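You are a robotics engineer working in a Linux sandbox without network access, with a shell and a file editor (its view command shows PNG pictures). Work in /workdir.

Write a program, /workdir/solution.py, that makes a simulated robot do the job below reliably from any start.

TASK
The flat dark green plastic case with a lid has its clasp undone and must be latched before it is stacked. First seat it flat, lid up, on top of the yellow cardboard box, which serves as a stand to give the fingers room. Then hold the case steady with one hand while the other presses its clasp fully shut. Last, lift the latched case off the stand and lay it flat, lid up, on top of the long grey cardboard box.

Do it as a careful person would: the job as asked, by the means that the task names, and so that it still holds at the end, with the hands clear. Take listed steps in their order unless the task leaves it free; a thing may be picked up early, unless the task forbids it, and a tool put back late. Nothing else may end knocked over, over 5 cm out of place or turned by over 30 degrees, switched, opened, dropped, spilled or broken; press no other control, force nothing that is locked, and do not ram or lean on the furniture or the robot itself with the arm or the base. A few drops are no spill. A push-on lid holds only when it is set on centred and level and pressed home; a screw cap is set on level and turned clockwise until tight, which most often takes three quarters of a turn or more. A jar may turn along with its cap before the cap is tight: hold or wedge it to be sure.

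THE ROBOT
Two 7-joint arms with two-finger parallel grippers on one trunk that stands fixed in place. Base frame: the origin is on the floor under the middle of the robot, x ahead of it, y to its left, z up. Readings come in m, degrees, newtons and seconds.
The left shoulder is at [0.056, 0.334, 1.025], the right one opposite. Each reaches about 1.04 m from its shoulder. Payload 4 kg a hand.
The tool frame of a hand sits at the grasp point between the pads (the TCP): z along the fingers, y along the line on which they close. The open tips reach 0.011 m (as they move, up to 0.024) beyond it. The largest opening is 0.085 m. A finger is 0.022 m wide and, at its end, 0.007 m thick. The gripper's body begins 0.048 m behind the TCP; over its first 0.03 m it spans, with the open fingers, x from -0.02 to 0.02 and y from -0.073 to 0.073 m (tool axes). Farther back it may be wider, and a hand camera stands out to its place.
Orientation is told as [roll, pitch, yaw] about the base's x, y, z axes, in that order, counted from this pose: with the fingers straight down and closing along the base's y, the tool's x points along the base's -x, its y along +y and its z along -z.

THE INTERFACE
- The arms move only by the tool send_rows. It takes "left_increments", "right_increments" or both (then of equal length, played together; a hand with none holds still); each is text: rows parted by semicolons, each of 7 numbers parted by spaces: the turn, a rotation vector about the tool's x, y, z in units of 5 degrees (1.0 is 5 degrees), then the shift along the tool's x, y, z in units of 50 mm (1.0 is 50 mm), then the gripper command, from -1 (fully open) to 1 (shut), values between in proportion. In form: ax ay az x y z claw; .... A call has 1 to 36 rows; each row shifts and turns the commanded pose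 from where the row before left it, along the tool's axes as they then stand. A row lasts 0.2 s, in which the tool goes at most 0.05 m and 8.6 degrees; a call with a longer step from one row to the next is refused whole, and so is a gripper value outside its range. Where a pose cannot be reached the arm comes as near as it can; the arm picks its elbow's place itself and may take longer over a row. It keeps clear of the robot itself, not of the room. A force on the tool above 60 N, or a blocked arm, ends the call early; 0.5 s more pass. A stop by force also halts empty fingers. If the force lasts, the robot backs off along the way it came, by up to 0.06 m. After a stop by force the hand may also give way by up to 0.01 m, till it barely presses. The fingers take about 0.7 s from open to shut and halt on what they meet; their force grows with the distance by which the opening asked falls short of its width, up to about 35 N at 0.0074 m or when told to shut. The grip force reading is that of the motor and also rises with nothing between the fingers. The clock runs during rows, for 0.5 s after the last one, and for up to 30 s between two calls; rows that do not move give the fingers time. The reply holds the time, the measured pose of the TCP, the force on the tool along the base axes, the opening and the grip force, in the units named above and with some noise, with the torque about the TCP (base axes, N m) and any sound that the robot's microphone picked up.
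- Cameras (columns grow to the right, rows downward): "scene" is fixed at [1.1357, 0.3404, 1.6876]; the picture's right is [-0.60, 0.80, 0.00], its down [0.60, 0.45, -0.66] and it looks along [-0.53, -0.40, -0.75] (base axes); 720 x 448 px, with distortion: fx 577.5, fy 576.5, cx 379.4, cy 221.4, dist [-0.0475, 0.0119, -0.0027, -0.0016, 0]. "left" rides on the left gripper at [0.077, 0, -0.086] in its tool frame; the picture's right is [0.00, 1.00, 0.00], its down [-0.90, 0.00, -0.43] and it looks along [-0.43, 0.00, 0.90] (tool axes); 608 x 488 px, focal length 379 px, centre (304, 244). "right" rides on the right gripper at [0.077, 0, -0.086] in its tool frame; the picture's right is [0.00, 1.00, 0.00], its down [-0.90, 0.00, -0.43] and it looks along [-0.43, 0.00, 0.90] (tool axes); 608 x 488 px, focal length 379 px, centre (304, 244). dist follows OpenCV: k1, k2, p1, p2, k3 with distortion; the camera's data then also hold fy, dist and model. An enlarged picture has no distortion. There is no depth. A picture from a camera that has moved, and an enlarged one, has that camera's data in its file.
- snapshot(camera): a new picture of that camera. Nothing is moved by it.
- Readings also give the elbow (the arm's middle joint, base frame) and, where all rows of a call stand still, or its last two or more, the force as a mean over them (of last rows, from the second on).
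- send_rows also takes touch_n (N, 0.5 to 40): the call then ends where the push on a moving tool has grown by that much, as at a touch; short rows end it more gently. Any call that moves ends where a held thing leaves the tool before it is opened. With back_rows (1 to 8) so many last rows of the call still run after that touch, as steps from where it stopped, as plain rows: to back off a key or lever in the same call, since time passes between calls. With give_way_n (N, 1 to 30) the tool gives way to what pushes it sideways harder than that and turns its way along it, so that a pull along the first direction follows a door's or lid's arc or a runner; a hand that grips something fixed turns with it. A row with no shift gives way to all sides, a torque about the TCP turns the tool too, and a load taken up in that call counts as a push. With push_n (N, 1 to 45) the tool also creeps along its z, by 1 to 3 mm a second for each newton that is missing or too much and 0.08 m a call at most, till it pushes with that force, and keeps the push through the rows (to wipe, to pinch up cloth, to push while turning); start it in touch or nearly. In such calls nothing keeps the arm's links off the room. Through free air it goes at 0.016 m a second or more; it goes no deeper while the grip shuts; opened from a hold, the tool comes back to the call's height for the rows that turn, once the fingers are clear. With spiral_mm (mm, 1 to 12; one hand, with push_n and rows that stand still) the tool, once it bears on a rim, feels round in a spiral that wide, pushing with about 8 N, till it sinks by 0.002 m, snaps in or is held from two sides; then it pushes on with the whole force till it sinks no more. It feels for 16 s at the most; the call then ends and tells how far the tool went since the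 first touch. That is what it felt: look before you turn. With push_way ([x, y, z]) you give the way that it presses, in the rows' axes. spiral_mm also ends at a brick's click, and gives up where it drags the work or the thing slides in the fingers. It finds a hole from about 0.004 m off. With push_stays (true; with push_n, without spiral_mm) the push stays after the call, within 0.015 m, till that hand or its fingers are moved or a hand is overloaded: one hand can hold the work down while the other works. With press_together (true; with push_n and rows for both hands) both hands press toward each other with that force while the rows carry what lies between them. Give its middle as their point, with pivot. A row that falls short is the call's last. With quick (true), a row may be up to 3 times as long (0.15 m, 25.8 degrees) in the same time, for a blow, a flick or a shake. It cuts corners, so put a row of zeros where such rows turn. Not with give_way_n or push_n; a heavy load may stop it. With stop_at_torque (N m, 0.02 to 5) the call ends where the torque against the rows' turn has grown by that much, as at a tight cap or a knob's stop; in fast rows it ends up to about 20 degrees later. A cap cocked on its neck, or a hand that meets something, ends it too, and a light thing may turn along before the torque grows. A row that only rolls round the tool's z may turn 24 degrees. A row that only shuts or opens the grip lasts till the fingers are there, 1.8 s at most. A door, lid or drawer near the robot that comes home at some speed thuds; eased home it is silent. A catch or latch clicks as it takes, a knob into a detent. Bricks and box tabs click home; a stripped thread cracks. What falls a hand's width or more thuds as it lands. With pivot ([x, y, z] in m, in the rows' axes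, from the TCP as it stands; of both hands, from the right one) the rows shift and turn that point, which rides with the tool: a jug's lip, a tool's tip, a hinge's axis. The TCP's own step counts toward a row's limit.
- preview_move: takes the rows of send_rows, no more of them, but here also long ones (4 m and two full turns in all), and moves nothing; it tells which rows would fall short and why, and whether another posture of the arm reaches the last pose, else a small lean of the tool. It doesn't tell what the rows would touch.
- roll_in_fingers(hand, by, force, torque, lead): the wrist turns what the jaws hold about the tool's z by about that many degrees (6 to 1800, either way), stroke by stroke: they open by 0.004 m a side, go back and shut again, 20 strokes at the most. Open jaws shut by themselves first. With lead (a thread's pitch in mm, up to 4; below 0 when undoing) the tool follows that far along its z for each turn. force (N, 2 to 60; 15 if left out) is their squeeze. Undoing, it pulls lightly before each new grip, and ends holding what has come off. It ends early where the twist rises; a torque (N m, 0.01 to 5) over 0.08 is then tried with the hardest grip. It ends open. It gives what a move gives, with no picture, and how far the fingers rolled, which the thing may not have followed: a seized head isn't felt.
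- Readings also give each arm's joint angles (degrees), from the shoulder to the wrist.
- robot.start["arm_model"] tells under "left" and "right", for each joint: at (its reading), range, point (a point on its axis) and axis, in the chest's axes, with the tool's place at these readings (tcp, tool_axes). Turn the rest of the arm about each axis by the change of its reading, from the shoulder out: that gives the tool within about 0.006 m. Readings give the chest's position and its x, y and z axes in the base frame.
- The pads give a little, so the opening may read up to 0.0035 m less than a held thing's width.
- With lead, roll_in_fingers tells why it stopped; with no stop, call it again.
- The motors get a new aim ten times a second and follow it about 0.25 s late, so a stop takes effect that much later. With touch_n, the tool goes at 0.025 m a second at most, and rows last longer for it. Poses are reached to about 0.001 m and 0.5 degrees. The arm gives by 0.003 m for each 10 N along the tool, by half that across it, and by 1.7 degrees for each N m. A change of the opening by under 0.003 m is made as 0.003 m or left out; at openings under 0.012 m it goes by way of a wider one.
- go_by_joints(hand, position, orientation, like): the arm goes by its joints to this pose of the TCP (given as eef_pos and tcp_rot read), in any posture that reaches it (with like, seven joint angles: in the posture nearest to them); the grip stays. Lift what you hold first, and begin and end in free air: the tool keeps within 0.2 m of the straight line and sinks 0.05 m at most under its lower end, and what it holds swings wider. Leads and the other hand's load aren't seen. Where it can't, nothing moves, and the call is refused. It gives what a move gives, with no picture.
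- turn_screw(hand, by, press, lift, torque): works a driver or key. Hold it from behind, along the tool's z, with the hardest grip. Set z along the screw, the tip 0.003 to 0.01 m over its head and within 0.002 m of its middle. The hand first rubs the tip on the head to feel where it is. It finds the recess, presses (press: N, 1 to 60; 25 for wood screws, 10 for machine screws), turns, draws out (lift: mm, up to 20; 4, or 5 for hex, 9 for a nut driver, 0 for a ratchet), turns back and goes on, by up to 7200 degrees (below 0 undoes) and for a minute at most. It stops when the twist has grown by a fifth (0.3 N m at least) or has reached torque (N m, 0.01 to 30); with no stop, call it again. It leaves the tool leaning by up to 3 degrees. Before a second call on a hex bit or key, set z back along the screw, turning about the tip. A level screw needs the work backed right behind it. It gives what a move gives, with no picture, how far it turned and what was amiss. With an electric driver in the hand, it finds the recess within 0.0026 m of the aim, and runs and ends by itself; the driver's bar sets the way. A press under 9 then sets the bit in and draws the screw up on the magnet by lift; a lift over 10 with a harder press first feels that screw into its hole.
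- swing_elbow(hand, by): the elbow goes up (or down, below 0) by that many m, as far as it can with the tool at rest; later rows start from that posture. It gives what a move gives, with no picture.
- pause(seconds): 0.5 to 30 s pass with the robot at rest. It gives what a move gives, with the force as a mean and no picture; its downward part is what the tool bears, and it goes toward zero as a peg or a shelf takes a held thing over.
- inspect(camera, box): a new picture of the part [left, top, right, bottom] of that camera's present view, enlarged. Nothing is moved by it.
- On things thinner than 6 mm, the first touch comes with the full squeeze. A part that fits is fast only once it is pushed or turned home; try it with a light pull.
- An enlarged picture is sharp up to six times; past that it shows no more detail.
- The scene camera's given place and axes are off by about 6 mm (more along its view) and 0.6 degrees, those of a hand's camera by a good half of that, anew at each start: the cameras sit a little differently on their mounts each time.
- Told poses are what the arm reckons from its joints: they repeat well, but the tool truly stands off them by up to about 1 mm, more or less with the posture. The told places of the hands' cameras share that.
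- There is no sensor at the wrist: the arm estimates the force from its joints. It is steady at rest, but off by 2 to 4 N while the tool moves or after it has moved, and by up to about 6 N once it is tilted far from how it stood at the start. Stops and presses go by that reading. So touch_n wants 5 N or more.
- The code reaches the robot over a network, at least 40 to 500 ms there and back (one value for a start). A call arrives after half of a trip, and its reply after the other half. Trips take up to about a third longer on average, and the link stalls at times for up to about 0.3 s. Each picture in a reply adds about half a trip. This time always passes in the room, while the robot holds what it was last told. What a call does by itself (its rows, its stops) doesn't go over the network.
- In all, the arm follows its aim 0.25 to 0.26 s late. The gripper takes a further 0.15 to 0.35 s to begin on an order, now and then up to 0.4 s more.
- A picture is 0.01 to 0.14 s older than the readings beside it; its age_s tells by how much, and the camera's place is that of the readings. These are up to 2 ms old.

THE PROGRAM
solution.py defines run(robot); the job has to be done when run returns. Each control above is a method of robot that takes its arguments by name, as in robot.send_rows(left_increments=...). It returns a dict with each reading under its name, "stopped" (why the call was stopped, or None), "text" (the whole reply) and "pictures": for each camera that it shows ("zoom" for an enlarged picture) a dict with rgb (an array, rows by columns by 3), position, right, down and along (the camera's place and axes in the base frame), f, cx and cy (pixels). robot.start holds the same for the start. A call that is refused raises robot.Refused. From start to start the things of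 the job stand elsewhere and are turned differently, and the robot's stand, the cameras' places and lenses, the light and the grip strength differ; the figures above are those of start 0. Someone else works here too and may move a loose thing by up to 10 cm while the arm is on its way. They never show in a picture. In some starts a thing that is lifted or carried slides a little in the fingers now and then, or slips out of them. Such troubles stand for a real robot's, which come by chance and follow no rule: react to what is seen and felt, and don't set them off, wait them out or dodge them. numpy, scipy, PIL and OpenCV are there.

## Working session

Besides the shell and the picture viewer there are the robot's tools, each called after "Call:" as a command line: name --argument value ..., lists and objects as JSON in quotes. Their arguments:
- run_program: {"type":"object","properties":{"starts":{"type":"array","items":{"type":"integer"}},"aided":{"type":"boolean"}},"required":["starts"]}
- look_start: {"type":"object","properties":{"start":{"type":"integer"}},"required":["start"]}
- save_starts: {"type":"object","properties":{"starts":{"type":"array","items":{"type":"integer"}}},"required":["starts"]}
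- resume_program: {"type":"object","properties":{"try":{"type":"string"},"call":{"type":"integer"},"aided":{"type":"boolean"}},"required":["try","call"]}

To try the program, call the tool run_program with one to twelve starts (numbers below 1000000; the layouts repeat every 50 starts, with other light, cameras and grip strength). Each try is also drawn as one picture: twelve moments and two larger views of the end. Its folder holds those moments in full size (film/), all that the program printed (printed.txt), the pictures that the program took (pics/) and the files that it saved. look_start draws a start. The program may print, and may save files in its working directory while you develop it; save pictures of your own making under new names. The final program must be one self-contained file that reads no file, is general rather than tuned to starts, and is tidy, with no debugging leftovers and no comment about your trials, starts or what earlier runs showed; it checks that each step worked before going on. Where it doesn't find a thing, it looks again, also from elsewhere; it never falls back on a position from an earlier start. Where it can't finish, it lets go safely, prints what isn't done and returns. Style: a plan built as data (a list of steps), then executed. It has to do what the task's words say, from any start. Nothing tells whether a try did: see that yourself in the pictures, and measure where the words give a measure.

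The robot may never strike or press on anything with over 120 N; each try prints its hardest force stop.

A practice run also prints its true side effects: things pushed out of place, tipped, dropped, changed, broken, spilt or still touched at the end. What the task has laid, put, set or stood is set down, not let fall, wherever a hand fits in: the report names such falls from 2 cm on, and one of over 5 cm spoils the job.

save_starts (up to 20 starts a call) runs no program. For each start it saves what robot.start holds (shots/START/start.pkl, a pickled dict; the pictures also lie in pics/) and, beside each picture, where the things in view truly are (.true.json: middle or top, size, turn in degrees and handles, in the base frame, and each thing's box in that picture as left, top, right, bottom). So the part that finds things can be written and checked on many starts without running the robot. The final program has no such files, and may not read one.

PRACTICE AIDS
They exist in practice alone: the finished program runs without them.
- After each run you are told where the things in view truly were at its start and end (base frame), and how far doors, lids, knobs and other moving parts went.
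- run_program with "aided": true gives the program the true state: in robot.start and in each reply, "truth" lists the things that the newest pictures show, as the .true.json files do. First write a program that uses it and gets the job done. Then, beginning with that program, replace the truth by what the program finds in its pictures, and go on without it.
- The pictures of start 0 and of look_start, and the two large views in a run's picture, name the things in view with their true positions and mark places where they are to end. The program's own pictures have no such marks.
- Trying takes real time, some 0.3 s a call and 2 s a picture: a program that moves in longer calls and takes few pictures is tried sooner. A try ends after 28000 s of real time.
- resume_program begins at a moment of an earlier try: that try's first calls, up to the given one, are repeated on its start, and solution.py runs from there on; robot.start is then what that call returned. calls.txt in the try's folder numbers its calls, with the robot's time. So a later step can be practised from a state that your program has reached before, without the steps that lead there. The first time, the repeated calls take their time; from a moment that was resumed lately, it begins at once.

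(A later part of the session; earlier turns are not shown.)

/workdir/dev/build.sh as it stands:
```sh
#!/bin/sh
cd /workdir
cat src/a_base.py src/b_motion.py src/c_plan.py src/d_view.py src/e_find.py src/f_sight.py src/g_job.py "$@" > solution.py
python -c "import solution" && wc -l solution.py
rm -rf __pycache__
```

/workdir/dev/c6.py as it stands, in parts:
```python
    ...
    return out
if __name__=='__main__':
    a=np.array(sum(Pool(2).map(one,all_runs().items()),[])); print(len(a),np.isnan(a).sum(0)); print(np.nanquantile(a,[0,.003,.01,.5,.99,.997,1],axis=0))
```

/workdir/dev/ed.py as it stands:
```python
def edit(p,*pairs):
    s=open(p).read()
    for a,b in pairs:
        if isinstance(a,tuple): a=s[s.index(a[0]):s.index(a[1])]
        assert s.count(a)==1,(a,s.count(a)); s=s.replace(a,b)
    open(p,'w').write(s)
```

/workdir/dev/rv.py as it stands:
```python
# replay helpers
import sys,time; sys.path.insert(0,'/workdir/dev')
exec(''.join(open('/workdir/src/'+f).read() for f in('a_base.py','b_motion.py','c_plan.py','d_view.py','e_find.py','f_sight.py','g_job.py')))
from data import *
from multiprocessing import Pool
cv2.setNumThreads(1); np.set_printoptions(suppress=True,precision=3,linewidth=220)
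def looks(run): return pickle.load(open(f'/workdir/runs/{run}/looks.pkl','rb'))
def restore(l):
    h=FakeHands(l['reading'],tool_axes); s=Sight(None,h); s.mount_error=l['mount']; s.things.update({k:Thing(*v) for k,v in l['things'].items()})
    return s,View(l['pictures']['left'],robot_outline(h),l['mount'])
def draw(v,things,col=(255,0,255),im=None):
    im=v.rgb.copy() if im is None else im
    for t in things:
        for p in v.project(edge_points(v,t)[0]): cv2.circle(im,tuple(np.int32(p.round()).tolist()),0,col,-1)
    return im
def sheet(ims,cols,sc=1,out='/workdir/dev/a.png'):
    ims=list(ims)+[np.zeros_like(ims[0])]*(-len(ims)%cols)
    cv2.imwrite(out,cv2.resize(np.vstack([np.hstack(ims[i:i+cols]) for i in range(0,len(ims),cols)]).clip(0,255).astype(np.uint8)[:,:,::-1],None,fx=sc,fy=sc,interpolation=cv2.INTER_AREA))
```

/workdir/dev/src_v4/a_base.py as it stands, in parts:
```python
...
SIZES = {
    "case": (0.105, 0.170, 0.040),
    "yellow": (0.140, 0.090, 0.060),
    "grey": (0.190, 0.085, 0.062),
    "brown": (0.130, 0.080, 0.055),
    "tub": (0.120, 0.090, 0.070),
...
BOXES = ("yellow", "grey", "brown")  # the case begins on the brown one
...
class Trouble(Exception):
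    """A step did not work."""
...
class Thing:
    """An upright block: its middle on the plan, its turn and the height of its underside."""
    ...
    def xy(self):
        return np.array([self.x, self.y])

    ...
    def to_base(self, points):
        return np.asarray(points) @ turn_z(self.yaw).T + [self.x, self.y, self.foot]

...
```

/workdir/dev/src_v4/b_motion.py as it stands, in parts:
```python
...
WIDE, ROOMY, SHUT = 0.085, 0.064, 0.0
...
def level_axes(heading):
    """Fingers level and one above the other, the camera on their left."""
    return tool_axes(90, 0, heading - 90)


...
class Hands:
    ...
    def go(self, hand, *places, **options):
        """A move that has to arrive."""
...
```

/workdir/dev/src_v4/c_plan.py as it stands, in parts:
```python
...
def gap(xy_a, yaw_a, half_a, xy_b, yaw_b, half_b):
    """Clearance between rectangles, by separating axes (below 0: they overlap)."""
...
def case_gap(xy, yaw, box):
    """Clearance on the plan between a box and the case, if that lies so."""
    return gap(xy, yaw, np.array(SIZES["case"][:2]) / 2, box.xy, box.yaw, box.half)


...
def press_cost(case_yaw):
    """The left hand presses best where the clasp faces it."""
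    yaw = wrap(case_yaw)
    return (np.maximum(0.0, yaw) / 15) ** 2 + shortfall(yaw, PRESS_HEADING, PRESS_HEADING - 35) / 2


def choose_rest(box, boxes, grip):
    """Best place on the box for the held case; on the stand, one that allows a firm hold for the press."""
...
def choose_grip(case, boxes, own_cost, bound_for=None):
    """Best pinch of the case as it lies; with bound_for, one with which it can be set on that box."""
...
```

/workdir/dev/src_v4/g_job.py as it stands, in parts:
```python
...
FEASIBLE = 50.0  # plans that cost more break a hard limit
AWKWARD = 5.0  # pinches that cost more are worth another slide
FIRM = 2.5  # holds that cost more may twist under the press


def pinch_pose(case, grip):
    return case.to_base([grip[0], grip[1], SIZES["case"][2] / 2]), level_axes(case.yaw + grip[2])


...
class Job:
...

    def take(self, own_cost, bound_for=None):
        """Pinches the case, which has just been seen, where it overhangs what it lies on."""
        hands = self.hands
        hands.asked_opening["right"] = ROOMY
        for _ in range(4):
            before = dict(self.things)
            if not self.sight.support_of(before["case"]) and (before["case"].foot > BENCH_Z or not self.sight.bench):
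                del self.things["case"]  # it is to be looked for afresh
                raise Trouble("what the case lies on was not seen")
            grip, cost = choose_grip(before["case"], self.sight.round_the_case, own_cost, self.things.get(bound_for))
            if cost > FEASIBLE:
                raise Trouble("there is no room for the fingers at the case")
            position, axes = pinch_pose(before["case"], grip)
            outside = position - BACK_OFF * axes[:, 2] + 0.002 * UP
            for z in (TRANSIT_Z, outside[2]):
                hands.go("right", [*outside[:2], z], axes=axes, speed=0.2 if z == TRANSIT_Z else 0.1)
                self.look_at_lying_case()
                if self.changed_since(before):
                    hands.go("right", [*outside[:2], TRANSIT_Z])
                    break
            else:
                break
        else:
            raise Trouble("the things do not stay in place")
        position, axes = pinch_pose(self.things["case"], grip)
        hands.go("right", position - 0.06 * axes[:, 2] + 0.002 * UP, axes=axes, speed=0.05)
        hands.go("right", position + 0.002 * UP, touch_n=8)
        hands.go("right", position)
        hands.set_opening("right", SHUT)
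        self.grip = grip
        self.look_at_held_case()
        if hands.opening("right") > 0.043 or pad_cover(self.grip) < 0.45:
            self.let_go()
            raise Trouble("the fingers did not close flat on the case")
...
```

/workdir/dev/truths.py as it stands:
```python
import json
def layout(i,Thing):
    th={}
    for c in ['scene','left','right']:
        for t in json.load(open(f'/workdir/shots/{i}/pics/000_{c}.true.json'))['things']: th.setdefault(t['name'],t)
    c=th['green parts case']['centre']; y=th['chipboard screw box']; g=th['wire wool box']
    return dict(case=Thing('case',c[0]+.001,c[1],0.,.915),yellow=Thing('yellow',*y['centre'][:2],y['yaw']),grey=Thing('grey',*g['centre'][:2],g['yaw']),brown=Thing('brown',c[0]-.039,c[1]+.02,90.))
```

```bash
cd /workdir && cp -r src dev/src_v5 && cat > /tmp/e.py <<'EOF'
import sys; sys.path.insert(0,'dev')
from ed import edit
edit('src/g_job.py',
('''FIRM = 2.5  # holds that cost more may twist under the press
''','''FIRM = 2.5  # holds that cost more may twist under the press
RISE = 0.005  # a pinch made so much higher takes the hand's fittings over a taller box nearby
'''),
('''def pinch_pose(case, grip):
    return case.to_base([grip[0], grip[1], SIZES["case"][2] / 2]), level_axes(case.yaw + grip[2])
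''','''def pinch_pose(case, grip, rise=0.0):
    return case.to_base([grip[0], grip[1], SIZES["case"][2] / 2 + rise]), level_axes(case.yaw + grip[2])
'''),
('''    def take(self, own_cost, bound_for=None):
        """Pinches the case, which has just been seen, where it overhangs what it lies on."""
        hands = self.hands
        hands.asked_opening["right"] = ROOMY
        for _ in range(4):
''','''    def plan_pinch(self, own_cost, bound_for):
        """The best pinch and its rise. Only a case that is to be carried off may be raised by the pinch."""
        case, boxes, goal = self.things["case"], self.sight.round_the_case, self.things.get(bound_for)
        (grip, cost), rise = choose_grip(case, boxes, own_cost, goal), 0.0
        if goal is not None and cost > FIRM:
            raised_grip, raised_cost = choose_grip(replace(case, foot=case.foot + RISE), boxes, own_cost, goal)
            if raised_cost < cost - 1:
                grip, cost, rise = raised_grip, raised_cost, RISE
        if cost > FEASIBLE:
            raise Trouble("there is no room for the fingers at the case")
        return grip, rise

    def take(self, own_cost, bound_for=None):
        """Pinches the case, which has just been seen, where it overhangs what it lies on."""
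        hands = self.hands
        for _ in range(4):
'''),
('''            grip, cost = choose_grip(before["case"], self.sight.round_the_case, own_cost, self.things.get(bound_for))
            if cost > FEASIBLE:
                raise Trouble("there is no room for the fingers at the case")
            position, axes = pinch_pose(before["case"], grip)
''','''            grip, rise = self.plan_pinch(own_cost, bound_for)
            hands.asked_opening["right"] = ROOMY + 2 * rise
            position, axes = pinch_pose(before["case"], grip, rise)
'''),
('''        position, axes = pinch_pose(self.things["case"], grip)
        hands.go("right", position - 0.06''','''        position, axes = pinch_pose(self.things["case"], grip, rise)
        hands.go("right", position - 0.06'''))
EOF
python /tmp/e.py && dev/build.sh dev/log.py
```

```text
1416 solution.py
```

Call:
run_program --starts '[39,89,1139,22239]'

```text
start 39: the program ran to its end; ended at 185 s after 91 calls; force stops 0; side effects: none; picture: runs/043_start39/film.png
truly, at the start (base frame, m): green parts case middle [0.669, 0.215, 0.93], turned -90.0 degrees; chipboard screw box middle [0.584, 0.043, 0.89], turned 85.0 degrees; green case clasp middle [0.605, 0.215, 0.949], turned to 70.0 degrees (shut 0.0, open 80.0); wire wool box middle [0.634, -0.277, 0.891], turned 158.0 degrees; green case lid middle [0.67, 0.215, 0.95], turned to -0.0 degrees (shut 0.0, open 170.0); coach bolt box middle [0.63, 0.235, 0.887], turned -90.0 degrees
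truly, at the end (base frame, m): green parts case middle [0.632, -0.28, 0.937], turned -150.0 degrees; chipboard screw box middle [0.584, 0.043, 0.89], turned 85.0 degrees; green case clasp middle [0.605, -0.232, 0.947], turned to -0.0 degrees (shut 0.0, open 80.0); wire wool box middle [0.634, -0.277, 0.891], turned 158.0 degrees; green case lid middle [0.633, -0.281, 0.957], turned to -0.0 degrees (shut 0.0, open 170.0); cross screwdriver middle [0.825, -0.33, 0.875], turned 98.0 degrees; spent battery tub middle [0.71, -0.69, 0.895], turned -90.0 degrees; sanding block middle [0.865, -0.525, 0.875], turned -114.0 degrees; hammer middle [0.848, -0.04, 0.876], turned -93.0 degrees
truly, parts that move: green case clasp turns from 0 (shut) to 80 (open) degrees: 70 at the start, -0 to 70 on the way, -0 at the end; green case lid turns from 0 (shut) to 170 (open) degrees: -0 at the start, -0 to -0 on the way, -0 at the end; bracket bolt turns from 0 (shut) to 200 (open) degrees: 0 at the start, 0 to 0 on the way, 0 at the end; left workbench drawer slides from 0 (shut) to 544 (open) mm: 0 at the start, 0 to 0 on the way, 0 at the end; started screw turns from 0 (shut) to 1656 (open) degrees: 0 at the start, 0 to 0 on the way, 0 at the end; started nail slides from 0 (shut) to 24 (open) mm: 0 at the start, 0 to 0 on the way, 0 at the end; right workbench drawer slides from 0 (shut) to 544 (open) mm: 0 at the start, 0 to 0 on the way, 0 at the end
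Done: the latched case lies on the grey box.
mount n12 [0.5 2.1 3.5]; g[-40 -66  -8] c112.3; g[-36 -69   0] c3.6; rest1.0; g[ 36 -66 105] c0.3; g[ 36 -66 105] c0.3; press yaw -45 True; tab False; g[ 36 -66 105] c0.3; rest0.0
31 views cpu 18 {}

start 89: the program ran to its end; ended at 183 s after 91 calls; force stops 0; side effects: none; picture: runs/043_start89/film.png
truly, at the start (base frame, m): green parts case middle [0.669, 0.215, 0.93], turned -90.0 degrees; chipboard screw box middle [0.583, 0.043, 0.89], turned 85.0 degrees; green case clasp middle [0.605, 0.215, 0.949], turned to 70.0 degrees (shut 0.0, open 80.0); wire wool box middle [0.634, -0.277, 0.891], turned 158.0 degrees; green case lid middle [0.67, 0.215, 0.95], turned to -0.0 degrees (shut 0.0, open 170.0); coach bolt box middle [0.63, 0.235, 0.887], turned -90.0 degrees
truly, at the end (base frame, m): green parts case middle [0.629, -0.284, 0.937], turned -140.0 degrees; chipboard screw box middle [0.583, 0.043, 0.89], turned 86.0 degrees; green case clasp middle [0.594, -0.242, 0.947], turned to -0.0 degrees (shut 0.0, open 80.0); wire wool box middle [0.634, -0.277, 0.891], turned 158.0 degrees; green case lid middle [0.63, -0.285, 0.957], turned to -0.0 degrees (shut 0.0, open 170.0); cross screwdriver middle [0.825, -0.33, 0.875], turned 98.0 degrees; spent battery tub middle [0.71, -0.69, 0.895], turned -90.0 degrees; sanding block middle [0.865, -0.525, 0.875], turned -114.0 degrees; hammer middle [0.848, -0.04, 0.876], turned -93.0 degrees
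truly, parts that move: green case clasp turns from 0 (shut) to 80 (open) degrees: 70 at the start, -0 to 70 on the way, -0 at the end; green case lid turns from 0 (shut) to 170 (open) degrees: -0 at the start, -0 to -0 on the way, -0 at the end; bracket bolt turns from 0 (shut) to 200 (open) degrees: 0 at the start, 0 to 0 on the way, 0 at the end; started nail slides from 0 (shut) to 24 (open) mm: 0 at the start, 0 to 0 on the way, 0 at the end; left workbench drawer slides from 0 (shut) to 544 (open) mm: 0 at the start, 0 to 0 on the way, 0 at the end; started screw turns from 0 (shut) to 1656 (open) degrees: 0 at the start, 0 to 0 on the way, 0 at the end; ultrasonic bath power button slides from 0 (shut) to 2 (open) mm: -0 at the start, -0 to -0 on the way, -0 at the end; right workbench drawer slides from 0 (shut) to 544 (open) mm: 0 at the start, 0 to 0 on the way, 0 at the end
Done: the latched case lies on the grey box.
mount n14 [-3.1 -4.4  3.4]; g[-40 -66  -8] c112.2; g[-36 -69   0] c2.9; rest0.7; g[ 32 -63  90] c0.2; g[ 32 -63  90] c0.2; press yaw -31 True; tab False; g[ 32 -63  90] c0.3; rest0.0
31 views cpu 19 {}

start 1139: the program ran to its end; ended at 159 s after 93 calls; force stops 0; side effects: none; picture: runs/043_start1139/film.png
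truly, at the start (base frame, m): green parts case middle [0.669, 0.215, 0.93], turned -90.0 degrees; chipboard screw box middle [0.584, 0.043, 0.89], turned 85.0 degrees; green case clasp middle [0.605, 0.215, 0.949], turned to 70.0 degrees (shut 0.0, open 80.0); wire wool box middle [0.634, -0.277, 0.891], turned 158.0 degrees; green case lid middle [0.67, 0.215, 0.95], turned to -0.0 degrees (shut 0.0, open 170.0); coach bolt box middle [0.63, 0.235, 0.887], turned -90.0 degrees; hammer middle [0.848, -0.04, 0.876], turned -93.0 degrees
truly, at the end (base frame, m): green parts case middle [0.628, -0.283, 0.937], turned -130.0 degrees; chipboard screw box middle [0.583, 0.043, 0.89], turned 85.0 degrees; green case clasp middle [0.586, -0.248, 0.947], turned to -0.0 degrees (shut 0.0, open 80.0); wire wool box middle [0.634, -0.277, 0.891], turned 158.0 degrees; green case lid middle [0.629, -0.284, 0.957], turned to -0.0 degrees (shut 0.0, open 170.0); cross screwdriver middle [0.825, -0.33, 0.875], turned 98.0 degrees; spent battery tub middle [0.71, -0.69, 0.895], turned -90.0 degrees; sanding block middle [0.865, -0.525, 0.875], turned -114.0 degrees; hammer middle [0.848, -0.04, 0.876], turned -93.0 degrees
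truly, parts that move: green case clasp turns from 0 (shut) to 80 (open) degrees: 70 at the start, -0 to 70 on the way, -0 at the end; green case lid turns from 0 (shut) to 170 (open) degrees: -0 at the start, -0 to -0 on the way, -0 at the end; bracket bolt turns from 0 (shut) to 200 (open) degrees: 0 at the start, 0 to 0 on the way, 0 at the end; started nail slides from 0 (shut) to 24 (open) mm: 0 at the start, 0 to 0 on the way, 0 at the end; started screw turns from 0 (shut) to 1656 (open) degrees: 0 at the start, 0 to 0 on the way, 0 at the end; ultrasonic bath power button slides from 0 (shut) to 2 (open) mm: -0 at the start, -0 to -0 on the way, -0 at the end; ultrasonic bath timer knob turns from 0 (shut) to 270 (open) degrees: 0 at the start, 0 to 0 on the way, 0 at the end; right workbench drawer slides from 0 (shut) to 544 (open) mm: 0 at the start, 0 to 0 on the way, 0 at the end
10.2 left hand out of reach, approached as far as the arm can: row 15 (row 15: the arm would meet the other arm; short by 0.004 m and 0
Done: the latched case lies on the grey box.
mount n14 [ 4.7 -0.6 -3.8]; g[-40 -66  -8] c112.2; g[-36 -69   0] c3.5; rest0.9; g[ 28 -63  90] c0.2; g[ 28 -63  90] c0.2; press yaw -29 True; tab False; g[ 24 -66  90] c0.2; rest0.0
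31 views cpu 19 {}

start 22239: the program ran to its end; ended at 191 s after 93 calls; force stops 0; side effects: none; picture: runs/043_start22239/film.png
truly, at the start (base frame, m): green parts case middle [0.669, 0.215, 0.93], turned -90.0 degrees; chipboard screw box middle [0.583, 0.043, 0.89], turned 85.0 degrees; green case clasp middle [0.605, 0.215, 0.949], turned to 70.0 degrees (shut 0.0, open 80.0); wire wool box middle [0.634, -0.277, 0.891], turned 158.0 degrees; vice screw bar middle [0.46, 0.75, 0.906], turned to 0.0 degrees (shut 0.0, open 200.0); vice jaw middle [0.535, 0.75, 0.93], slid to 0.0 (shut 0.0, open 0.08)
truly, at the end (base frame, m): green parts case middle [0.63, -0.284, 0.937], turned -140.0 degrees; chipboard screw box middle [0.583, 0.043, 0.89], turned 86.0 degrees; green case clasp middle [0.595, -0.242, 0.947], turned to -0.0 degrees (shut 0.0, open 80.0); wire wool box middle [0.634, -0.277, 0.891], turned 158.0 degrees; green case lid middle [0.631, -0.285, 0.957], turned to -0.0 degrees (shut 0.0, open 170.0); cross screwdriver middle [0.825, -0.33, 0.875], turned 98.0 degrees; spent battery tub middle [0.71, -0.69, 0.895], turned -90.0 degrees; sanding block middle [0.865, -0.525, 0.875], turned -114.0 degrees; right workbench drawer middle [0.779, -0.319, 0.735], slid to 0.0 (shut 0.0, open 0.544); hammer middle [0.848, -0.04, 0.876], turned -93.0 degrees
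truly, parts that move: green case clasp turns from 0 (shut) to 80 (open) degrees: 70 at the start, -0 to 70 on the way, -0 at the end; vice screw bar turns from 0 (shut) to 200 (open) degrees: 0 at the start, 0 to 0 on the way, 0 at the end; vice jaw slides from 0 (shut) to 80 (open) mm: 0 at the start, 0 to 0 on the way, 0 at the end; green case lid turns from 0 (shut) to 170 (open) degrees: -0 at the start, -0 to -0 on the way, -0 at the end; bracket bolt turns from 0 (shut) to 200 (open) degrees: 0 at the start, 0 to 0 on the way, 0 at the end; started nail slides from 0 (shut) to 24 (open) mm: 0 at the start, 0 to 0 on the way, 0 at the end; left workbench drawer slides from 0 (shut) to 544 (open) mm: 0 at the start, 0 to 0 on the way, 0 at the end; ultrasonic bath power button slides from 0 (shut) to 2 (open) mm: -0 at the start, -0 to -0 on the way, -0 at the end
Done: the latched case lies on the grey box.
mount n14 [ 6.4 -0.4  0.5]; g[-40 -66  -8] c112.5; g[-36 -69   0] c3.0; rest0.8; g[ 28 -66  90] c0.4; g[ 28 -66  90] c0.4; press yaw -29 True; tab False; g[ 28 -66  90] c0.3; rest0.0
31 views cpu 18 {}
```

```bash
cd /workdir && for r in 043_start39 043_start89; do grep -E "^R|^view" runs/$r/log.txt | awk '{ if ($1=="R" && $2>50 && $2<95) print substr($0,1,135); else if ($1=="view" && $3>50 && $3<95) print }' | head -24; echo; done; cat dev/r2.py
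```

```text
R 53.6 [0.5485, 0.1448, 1.0491] [89.8, -0.1, -90.1] 0.0744 [0.7, 1.0, 0.8] [-0.17, 0.28, -0.2] [64.5, 49.5, -7.7, 93.6, -70.3, -82.1, 1
view 6 53.6
R 56.7 [0.5488, 0.1442, 0.9417] [89.9, -0.1, -89.9] 0.0744 [0.8, 2.2, 0.6] [-0.16, 0.1, -0.52] [65.0, 61.9, -6.7, 92.6, -67.8, -85.5, 1
view 7 56.7
R 58.8 [0.5741, 0.1443, 0.9421] [89.8, -0.1, -89.9] 0.0744 [-0.3, 2.7, -0.3] [-0.15, 0.04, -0.37] [63.1, 62.4, -5.6, 90.5, -66.2, -83.0
R 62.3 [0.6339, 0.1435, 0.9418] [89.8, -0.1, -89.9] 0.0744 [-2.2, 2.4, 0.9] [-0.12, 0.23, -0.28] [58.8, 63.9, -3.2, 84.6, -62.8, -76.9,
R 63.3 [0.6339, 0.1436, 0.9398] [89.8, -0.1, -89.9] 0.0744 [-0.5, 2.4, 0.2] [-0.11, 0.11, -0.25] [58.9, 64.2, -3.1, 84.5, -62.8, -77.0,
R 65.8 [0.6338, 0.1435, 0.9393] [89.9, -0.4, -89.9] 0.04 [0.0, 2.2, -0.4] [-0.15, -0.08, -0.1] [58.9, 64.2, -3.0, 84.6, -62.8, -77.1, 1
view 8 65.8
R 68.9 [0.634, 0.1445, 1.0052] [89.8, -0.3, -89.9] 0.04 [1.0, 2.2, -0.9] [-0.2, 0.16, -0.37] [58.4, 56.9, -4.1, 85.9, -64.1, -75.0, 125
view 9 68.9
R 71.6 [0.6338, 0.1441, 1.0042] [89.9, -0.4, -89.9] 0.04 [-0.1, 2.0, -1.5] [-0.23, 0.1, -0.26] [58.4, 57.0, -4.1, 85.9, -64.0, -75.0, 1
view 10 71.6
R 76.1 [0.4965, -0.015, 1.0057] [89.7, -0.3, -135.0] 0.04 [-0.5, 2.0, -1.0] [-0.06, 0.31, -0.02] [68.4, 59.6, 1.2, 77.7, -108.0, -104.2
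view 11 76.1
R 78.9 [0.4966, -0.0151, 0.9614] [89.8, -0.3, -135.0] 0.04 [0.3, 1.1, -1.5] [0.11, 0.18, -0.02] [68.2, 64.2, 0.8, 77.0, -108.7, -103.3,
R 81.8 [0.4962, -0.0152, 0.9398] [90.1, 0.2, -135.0] 0.04 [-1.0, 0.7, 0.6] [0.0, 0.16, 0.01] [68.2, 66.9, 0.8, 76.1, -108.9, -103.1, 12
R 82.8 [0.4966, -0.0159, 0.9397] [90.2, 0.2, -134.9] 0.04 [-0.7, 1.3, 0.1] [0.0, 0.13, -0.03] [68.2, 66.8, 0.9, 76.4, -108.8, -103.0, 1
view 12 82.8
R 85.1 [0.497, -0.0158, 0.9397] [90.1, -0.1, -135.1] 0.064 [0.6, 2.0, 0.4] [-0.13, 0.09, -0.24] [68.0, 66.9, 0.8, 76.1, -108.9, -103.1,
R 87.5 [0.4366, 0.0451, 0.9404] [90.1, -0.1, -135.1] 0.064 [-1.1, 1.6, -0.2] [-0.21, 0.01, 0.11] [78.4, 70.4, 7.3, 65.7, -117.4, -106.6
R 89.0 [0.4375, 0.0448, 1.0512] [89.9, -0.2, -135.1] 0.064 [-0.1, 1.1, -0.1] [-0.03, 0.05, -0.08] [80.6, 59.6, 12.0, 67.4, -116.2, -107
R 90.0 [0.4375, 0.0452, 1.0504] [90.1, -0.1, -135.1] 0.064 [-0.1, 0.8, 0.8] [0.06, 0.06, -0.05] [80.6, 59.8, 12.0, 67.4, -116.1, -107.7
view 13 90.0

R 54.1 [0.5505, 0.1466, 1.0507] [89.9, 0.1, -90.2] 0.0741 [0.7, 0.0, -4.4] [-0.25, -0.7, -0.04] [64.7, 49.6, -7.2, 92.9, -70.6, -81.7, 
view 6 54.1
R 57.4 [0.5512, 0.1462, 0.9433] [89.9, 0.1, -90.1] 0.0743 [1.0, -0.3, -5.2] [-0.28, -0.74, 0.2] [65.1, 61.9, -6.3, 91.9, -68.1, -85.0, 
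view 7 57.4
R 59.9 [0.5766, 0.1458, 0.9423] [89.8, 0.0, -90.1] 0.0743 [0.0, -0.8, -4.0] [-0.3, -0.51, 0.2] [63.2, 62.5, -5.2, 89.8, -66.5, -82.5, 1
R 63.1 [0.6364, 0.1454, 0.9426] [89.8, 0.1, -90.1] 0.0743 [0.0, 0.5, -5.1] [-0.3, -0.71, 0.0] [58.3, 64.1, -4.0, 83.8, -62.6, -77.2, 12
R 64.1 [0.6366, 0.1459, 0.9407] [89.8, 0.1, -90.1] 0.0743 [1.2, 0.7, -5.6] [-0.18, -0.73, 0.02] [58.3, 64.4, -4.0, 83.6, -62.6, -77.2, 
R 66.4 [0.6364, 0.1456, 0.9412] [90.0, -0.2, -90.1] 0.0405 [1.6, 0.0, -5.6] [-0.46, -0.93, 0.07] [58.4, 64.4, -3.8, 83.6, -62.5, -77.4,
view 8 66.4
R 69.4 [0.6363, 0.1457, 1.0092] [90.1, 0.0, -90.1] 0.0405 [0.5, 0.6, -7.2] [-0.4, -0.61, -0.1] [58.4, 56.9, -3.9, 85.1, -64.3, -74.8, 1
view 9 69.4
R 72.9 [0.6363, 0.1458, 1.0088] [90.2, -0.1, -90.1] 0.0405 [0.4, 1.0, -6.7] [-0.3, -0.69, -0.14] [58.4, 56.9, -3.8, 85.1, -64.3, -74.8,
view 10 72.9
R 77.4 [0.5054, -0.029, 1.0086] [89.7, 0.1, -124.9] 0.0405 [0.0, -0.9, -6.9] [-0.79, -0.69, 0.18] [63.7, 54.5, -7.1, 92.1, -97.8, -101.
view 11 77.4
R 80.4 [0.5054, -0.0295, 0.9621] [90.1, 0.0, -125.4] 0.0405 [-0.4, -0.2, -4.5] [-0.63, -0.26, 0.18] [64.0, 60.3, -6.6, 90.8, -98.4, -10
R 83.5 [0.5056, -0.0292, 0.9393] [90.2, 0.9, -125.3] 0.0405 [0.3, -0.2, -3.3] [-0.74, -0.52, 0.29] [64.1, 63.0, -6.3, 90.1, -98.5, -100
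R 84.5 [0.5051, -0.0303, 0.9399] [90.1, 0.5, -125.3] 0.0405 [0.3, -0.2, -4.6] [-0.56, -0.54, 0.13] [64.1, 62.8, -6.4, 90.4, -98.5, -100
view 12 84.5
R 87.3 [0.505, -0.0303, 0.9399] [90.2, 0.0, -125.3] 0.0644 [-0.5, -1.1, -4.2] [-0.62, -0.55, 0.25] [64.1, 62.9, -6.4, 90.4, -98.5, -100
R 89.7 [0.4352, 0.0184, 0.9397] [90.1, 0.1, -125.1] 0.0644 [0.7, -0.2, -4.9] [-0.66, -0.67, -0.01] [76.1, 64.2, -1.4, 84.9, -108.3, -10
R 91.2 [0.4362, 0.0195, 1.0504] [90.1, 0.1, -125.2] 0.0644 [0.8, -0.8, -4.5] [-0.81, -0.52, 0.18] [78.5, 52.0, 3.1, 86.1, -108.0, -102.
R 92.2 [0.4367, 0.0198, 1.0499] [90.2, 0.1, -125.2] 0.0644 [2.2, -0.6, -4.4] [-0.85, -0.55, 0.03] [78.5, 52.1, 3.1, 86.0, -108.0, -102.
view 13 92.2

exec(open('dev/rv.py').read())
run=sys.argv[1]; L=looks(run); ims=[]
for i in map(int,sys.argv[2:]):
    s,v=restore(L[i]); r=L[i]['reading']; im=v.rgb.copy()
    nx=L[min(i+1,len(L)-1)]['things']
    if 'case' in s.things: draw(v,[s.things['case']],(255,0,0),im)
    draw(v,[Thing(*x) for k,x in nx.items() if k!='case'],(0,255,255),im)
    cv2.putText(im,f"{i} t{L[i]['t']} w{r['right_grip_width']}",(5,15),0,.5,(0,0,255),2); ims.append(im); print(i,L[i]['t'],r['right_eef_pos'],r['right_tcp_rot'],r['right_grip_width'],r['right_contact_force'],r['right_torque'])
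sheet(ims,3,1 if len(ims)<7 else .8)
```

```bash
cd /workdir && python dev/r2.py 043_start89 7 8 9 11 12 13 2>&1 | tail -8
```

```text
7 57.4 [0.5512, 0.1462, 0.9433] [89.9, 0.1, -90.1] 0.0743 [1.0, -0.3, -5.2] [-0.28, -0.74, 0.2]
8 66.4 [0.6364, 0.1456, 0.9412] [90.0, -0.2, -90.1] 0.0405 [1.6, 0.0, -5.6] [-0.46, -0.93, 0.07]
9 69.4 [0.6363, 0.1457, 1.0092] [90.1, 0.0, -90.1] 0.0405 [0.5, 0.6, -7.2] [-0.4, -0.61, -0.1]
11 77.4 [0.5054, -0.029, 1.0086] [89.7, 0.1, -124.9] 0.0405 [0.0, -0.9, -6.9] [-0.79, -0.69, 0.18]
12 84.5 [0.5051, -0.0303, 0.9399] [90.1, 0.5, -125.3] 0.0405 [0.3, -0.2, -4.6] [-0.56, -0.54, 0.13]
13 92.2 [0.4367, 0.0198, 1.0499] [90.2, 0.1, -125.2] 0.0644 [2.2, -0.6, -4.4] [-0.85, -0.55, 0.03]
```

View /workdir/dev/a.png

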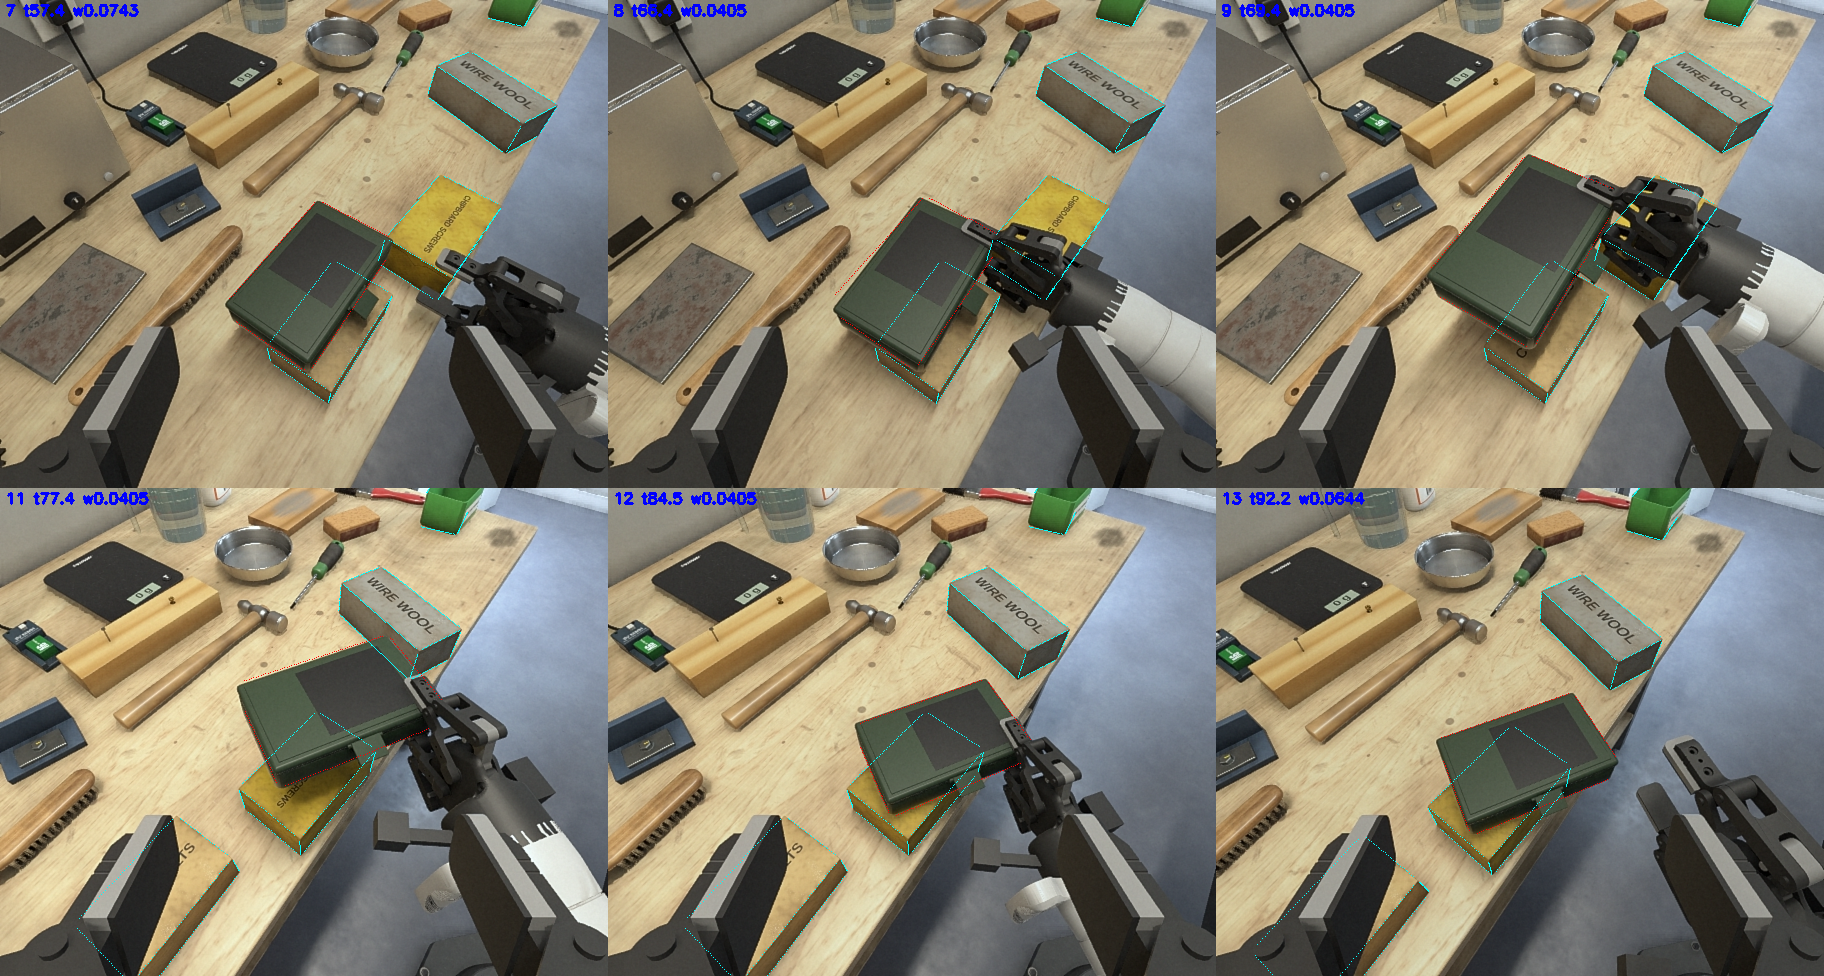

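```bash
cd /workdir && nproc && cat > dev/t7.py <<'EOF'
import os; os.environ['OMP_NUM_THREADS']='1'; os.environ['OPENBLAS_NUM_THREADS']='1'
import sys,time; sys.path.insert(0,'dev')
exec(''.join(open('src/'+f).read() for f in sorted(os.listdir('src'))))
from truths import layout
from multiprocessing import Pool
NEW=[((.719,.265),(.715,-.047,-171),(.629,-.218,77)),((.669,.215),(.694,-.044,-51),(.646,-.37,106)),((.719,.265),(.665,.095,15),(.702,-.358,-137)),((.719,.165),(.7,-.088,-160),(.697,-.445,-125)),((.719,.165),(.65,-.071,-85),(.667,-.261,105)),((.769,.265),(.688,.012,23),(.733,-.191,142)),((.719,.265),(.692,-.032,-120),(.638,-.416,-114)),((.719,.265),(.72,.037,94),(.671,-.336,159)),((.769,.165),(.778,-.238,-111),(.743,-.413,-19)),((.669,.215),(.584,.043,85),(.634,-.277,158))]
def mk(c,y,g): return dict(case=Thing('case',c[0]+.001,c[1],0.,.915),yellow=Thing('yellow',*y),grey=Thing('grey',*g),brown=Thing('brown',c[0]-.039,c[1]+.02,90.))
def get(i):
    if i<30: return layout(i,Thing)
    if i<40: return mk(*NEW[i-30])
    r=np.random.default_rng(i)
    while True:
        c=np.array([.719,.215])+r.choice([-.05,0,.05],2)
        L=mk(c,(*(c+[r.uniform(-.09,.05),r.uniform(-.41,-.15)]),r.uniform(-90,90)),(*(c+[r.uniform(-.095,.07),r.uniform(-.72,-.40)]),r.uniform(-90,90)))
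        y,g=L['yellow'],L['grey']
        if gap(y.xy,y.yaw,y.half,g.xy,g.yaw,g.half)>.018 and case_gap(L['case'].xy,0.,y)>.018: return L
def pinch(s,B,goal):
    g,c=choose_grip(s,B,carry_cost,goal); rise=0
    if c>FIRM:
        g2,c2=choose_grip(replace(s,foot=s.foot+RISE),B,carry_cost,goal)
        if c2<c-1: g,c,rise=g2,c2,1
    return g,c,rise
def one(i):
    L=get(i); B=[L[n] for n in BOXES]; s=L['case']; cs=[]; out=''
    for n in range(2):
        g,c,r=pinch(s,B,L['yellow']); s,c2=choose_rest(L['yellow'],B,g); h,c3=choose_grip(s,B,twist_cost); c3+=press_cost(s.yaw)
        out+=f' grip{c:.1f}{"^"*r} rest{c2:.1f} hold{c3:.1f} |'; cs+=[c,c2 if c2>FEASIBLE else 0]
        if c3<=FIRM: break
    k,c4,r=pinch(s,B,L['grey']); e,c5=choose_rest(L['grey'],B,k); cs+=[c3,c4,c5]
    y,g,c=L['yellow'],L['grey'],L['case']
    return max(cs),f'{i} c{c.xy.round(2)} y{(y.xy-c.xy).round(3)} {y.yaw:.0f} g{(g.xy-c.xy).round(3)} {g.yaw:.0f} gaps {case_gap(c.xy,0.,y)*1e3:.0f} {gap(y.xy,y.yaw,y.half,g.xy,g.yaw,g.half)*1e3:.0f}'+out+f' grip{c4:.1f}{"^"*r} rest{c5:.1f}'
if __name__=='__main__':
    a,b,t=int(sys.argv[1]),int(sys.argv[2]),float(sys.argv[3])
    with Pool(os.cpu_count()) as p: R=p.map(one,range(a,b),1)
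    for w,l in R:
        if w>t: print(l)
    w=np.array([r[0] for r in R]); print([(t,int((w>t).sum())) for t in (2.5,5,10,50)],len(w))
EOF
python - <<'EOF'
import sys; sys.argv=['x']; __name__='x'
exec(open('dev/t7.py').read())
D=np.array([[*(L['yellow'].xy-L['case'].xy),*(L['grey'].xy-L['case'].xy),case_gap(L['case'].xy,0.,L['yellow']),gap(L['yellow'].xy,L['yellow'].yaw,L['yellow'].half,L['grey'].xy,L['grey'].yaw,L['grey'].half)] for L in map(get,range(40))])
print(np.sort(D,0)[[0,1,2,20,-3,-2,-1]].round(3))
EOF
time python dev/t7.py 0 40 2.5
```

```text
2
[[-0.086 -0.403 -0.091 -0.71   0.02   0.02 ]
 [-0.082 -0.353 -0.088 -0.702  0.023  0.023]
 [-0.08  -0.35  -0.082 -0.681  0.043  0.028]
 [-0.02  -0.274 -0.031 -0.562  0.112  0.123]
 [ 0.024 -0.186  0.019 -0.434  0.198  0.241]
 [ 0.03  -0.172  0.051 -0.43   0.215  0.308]
 [ 0.035 -0.17   0.06  -0.426  0.237  0.32 ]]
39 c[0.67 0.22] y[-0.086 -0.172] 85 g[-0.036 -0.492] 158 gaps 20 176 grip3.4^ rest0.7 hold0.1 | grip0.2 rest0.1
[(2.5, 1), (5, 0), (10, 0), (50, 0)] 40
real	2m42.757s
user	4m29.778s
sys	0m44.293s
```

```bash
cd /workdir && (time python dev/t7.py 100 400 3) > dev/t7.out 2>&1; cat dev/t7.out
```

```text
Still running in the background as job /tmp/bash_jobs.1000/f711e3a325e5 (pid 10266).
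```

```bash
cd /workdir && cat dev/t7.out
```

```text
129 c[0.72 0.22] y[-0.058 -0.176] 71 g[ 0.032 -0.466] 74 gaps 18 89 grip3.2 rest0.6 hold0.0 | grip0.1 rest0.1
145 c[0.67 0.26] y[-0.054 -0.173] -39 g[-0.026 -0.629] 25 gaps 24 300 grip3.3 rest0.6 hold0.5 | grip0.4 rest0.0
299 c[0.67 0.16] y[ 0.049 -0.407] 84 g[-0.084 -0.532] -12 gaps 248 34 grip3.1 rest2.0 hold1.5 | grip0.1 rest0.1
304 c[0.77 0.22] y[ 0.035 -0.31 ] 23 g[-0.061 -0.467] -62 gaps 157 42 grip3.1 rest2.8 hold1.6 | grip0.1 rest0.0
[(2.5, 5), (5, 0), (10, 0), (50, 0)] 300

real	16m41.148s
user	27m56.468s
sys	4m49.158s
```

```bash
cd /workdir && dev/build.sh && rm -rf dev/src_v6 && cp -r src dev/src_v6 && awk 'length>120' solution.py | wc -l && grep -c -E "pickle|truth|FAULT|dev" solution.py; md5sum solution.py
```

```text
1350 solution.py
0
0
41b3d816ad8bdaa55ce509af1837679e  solution.py
```

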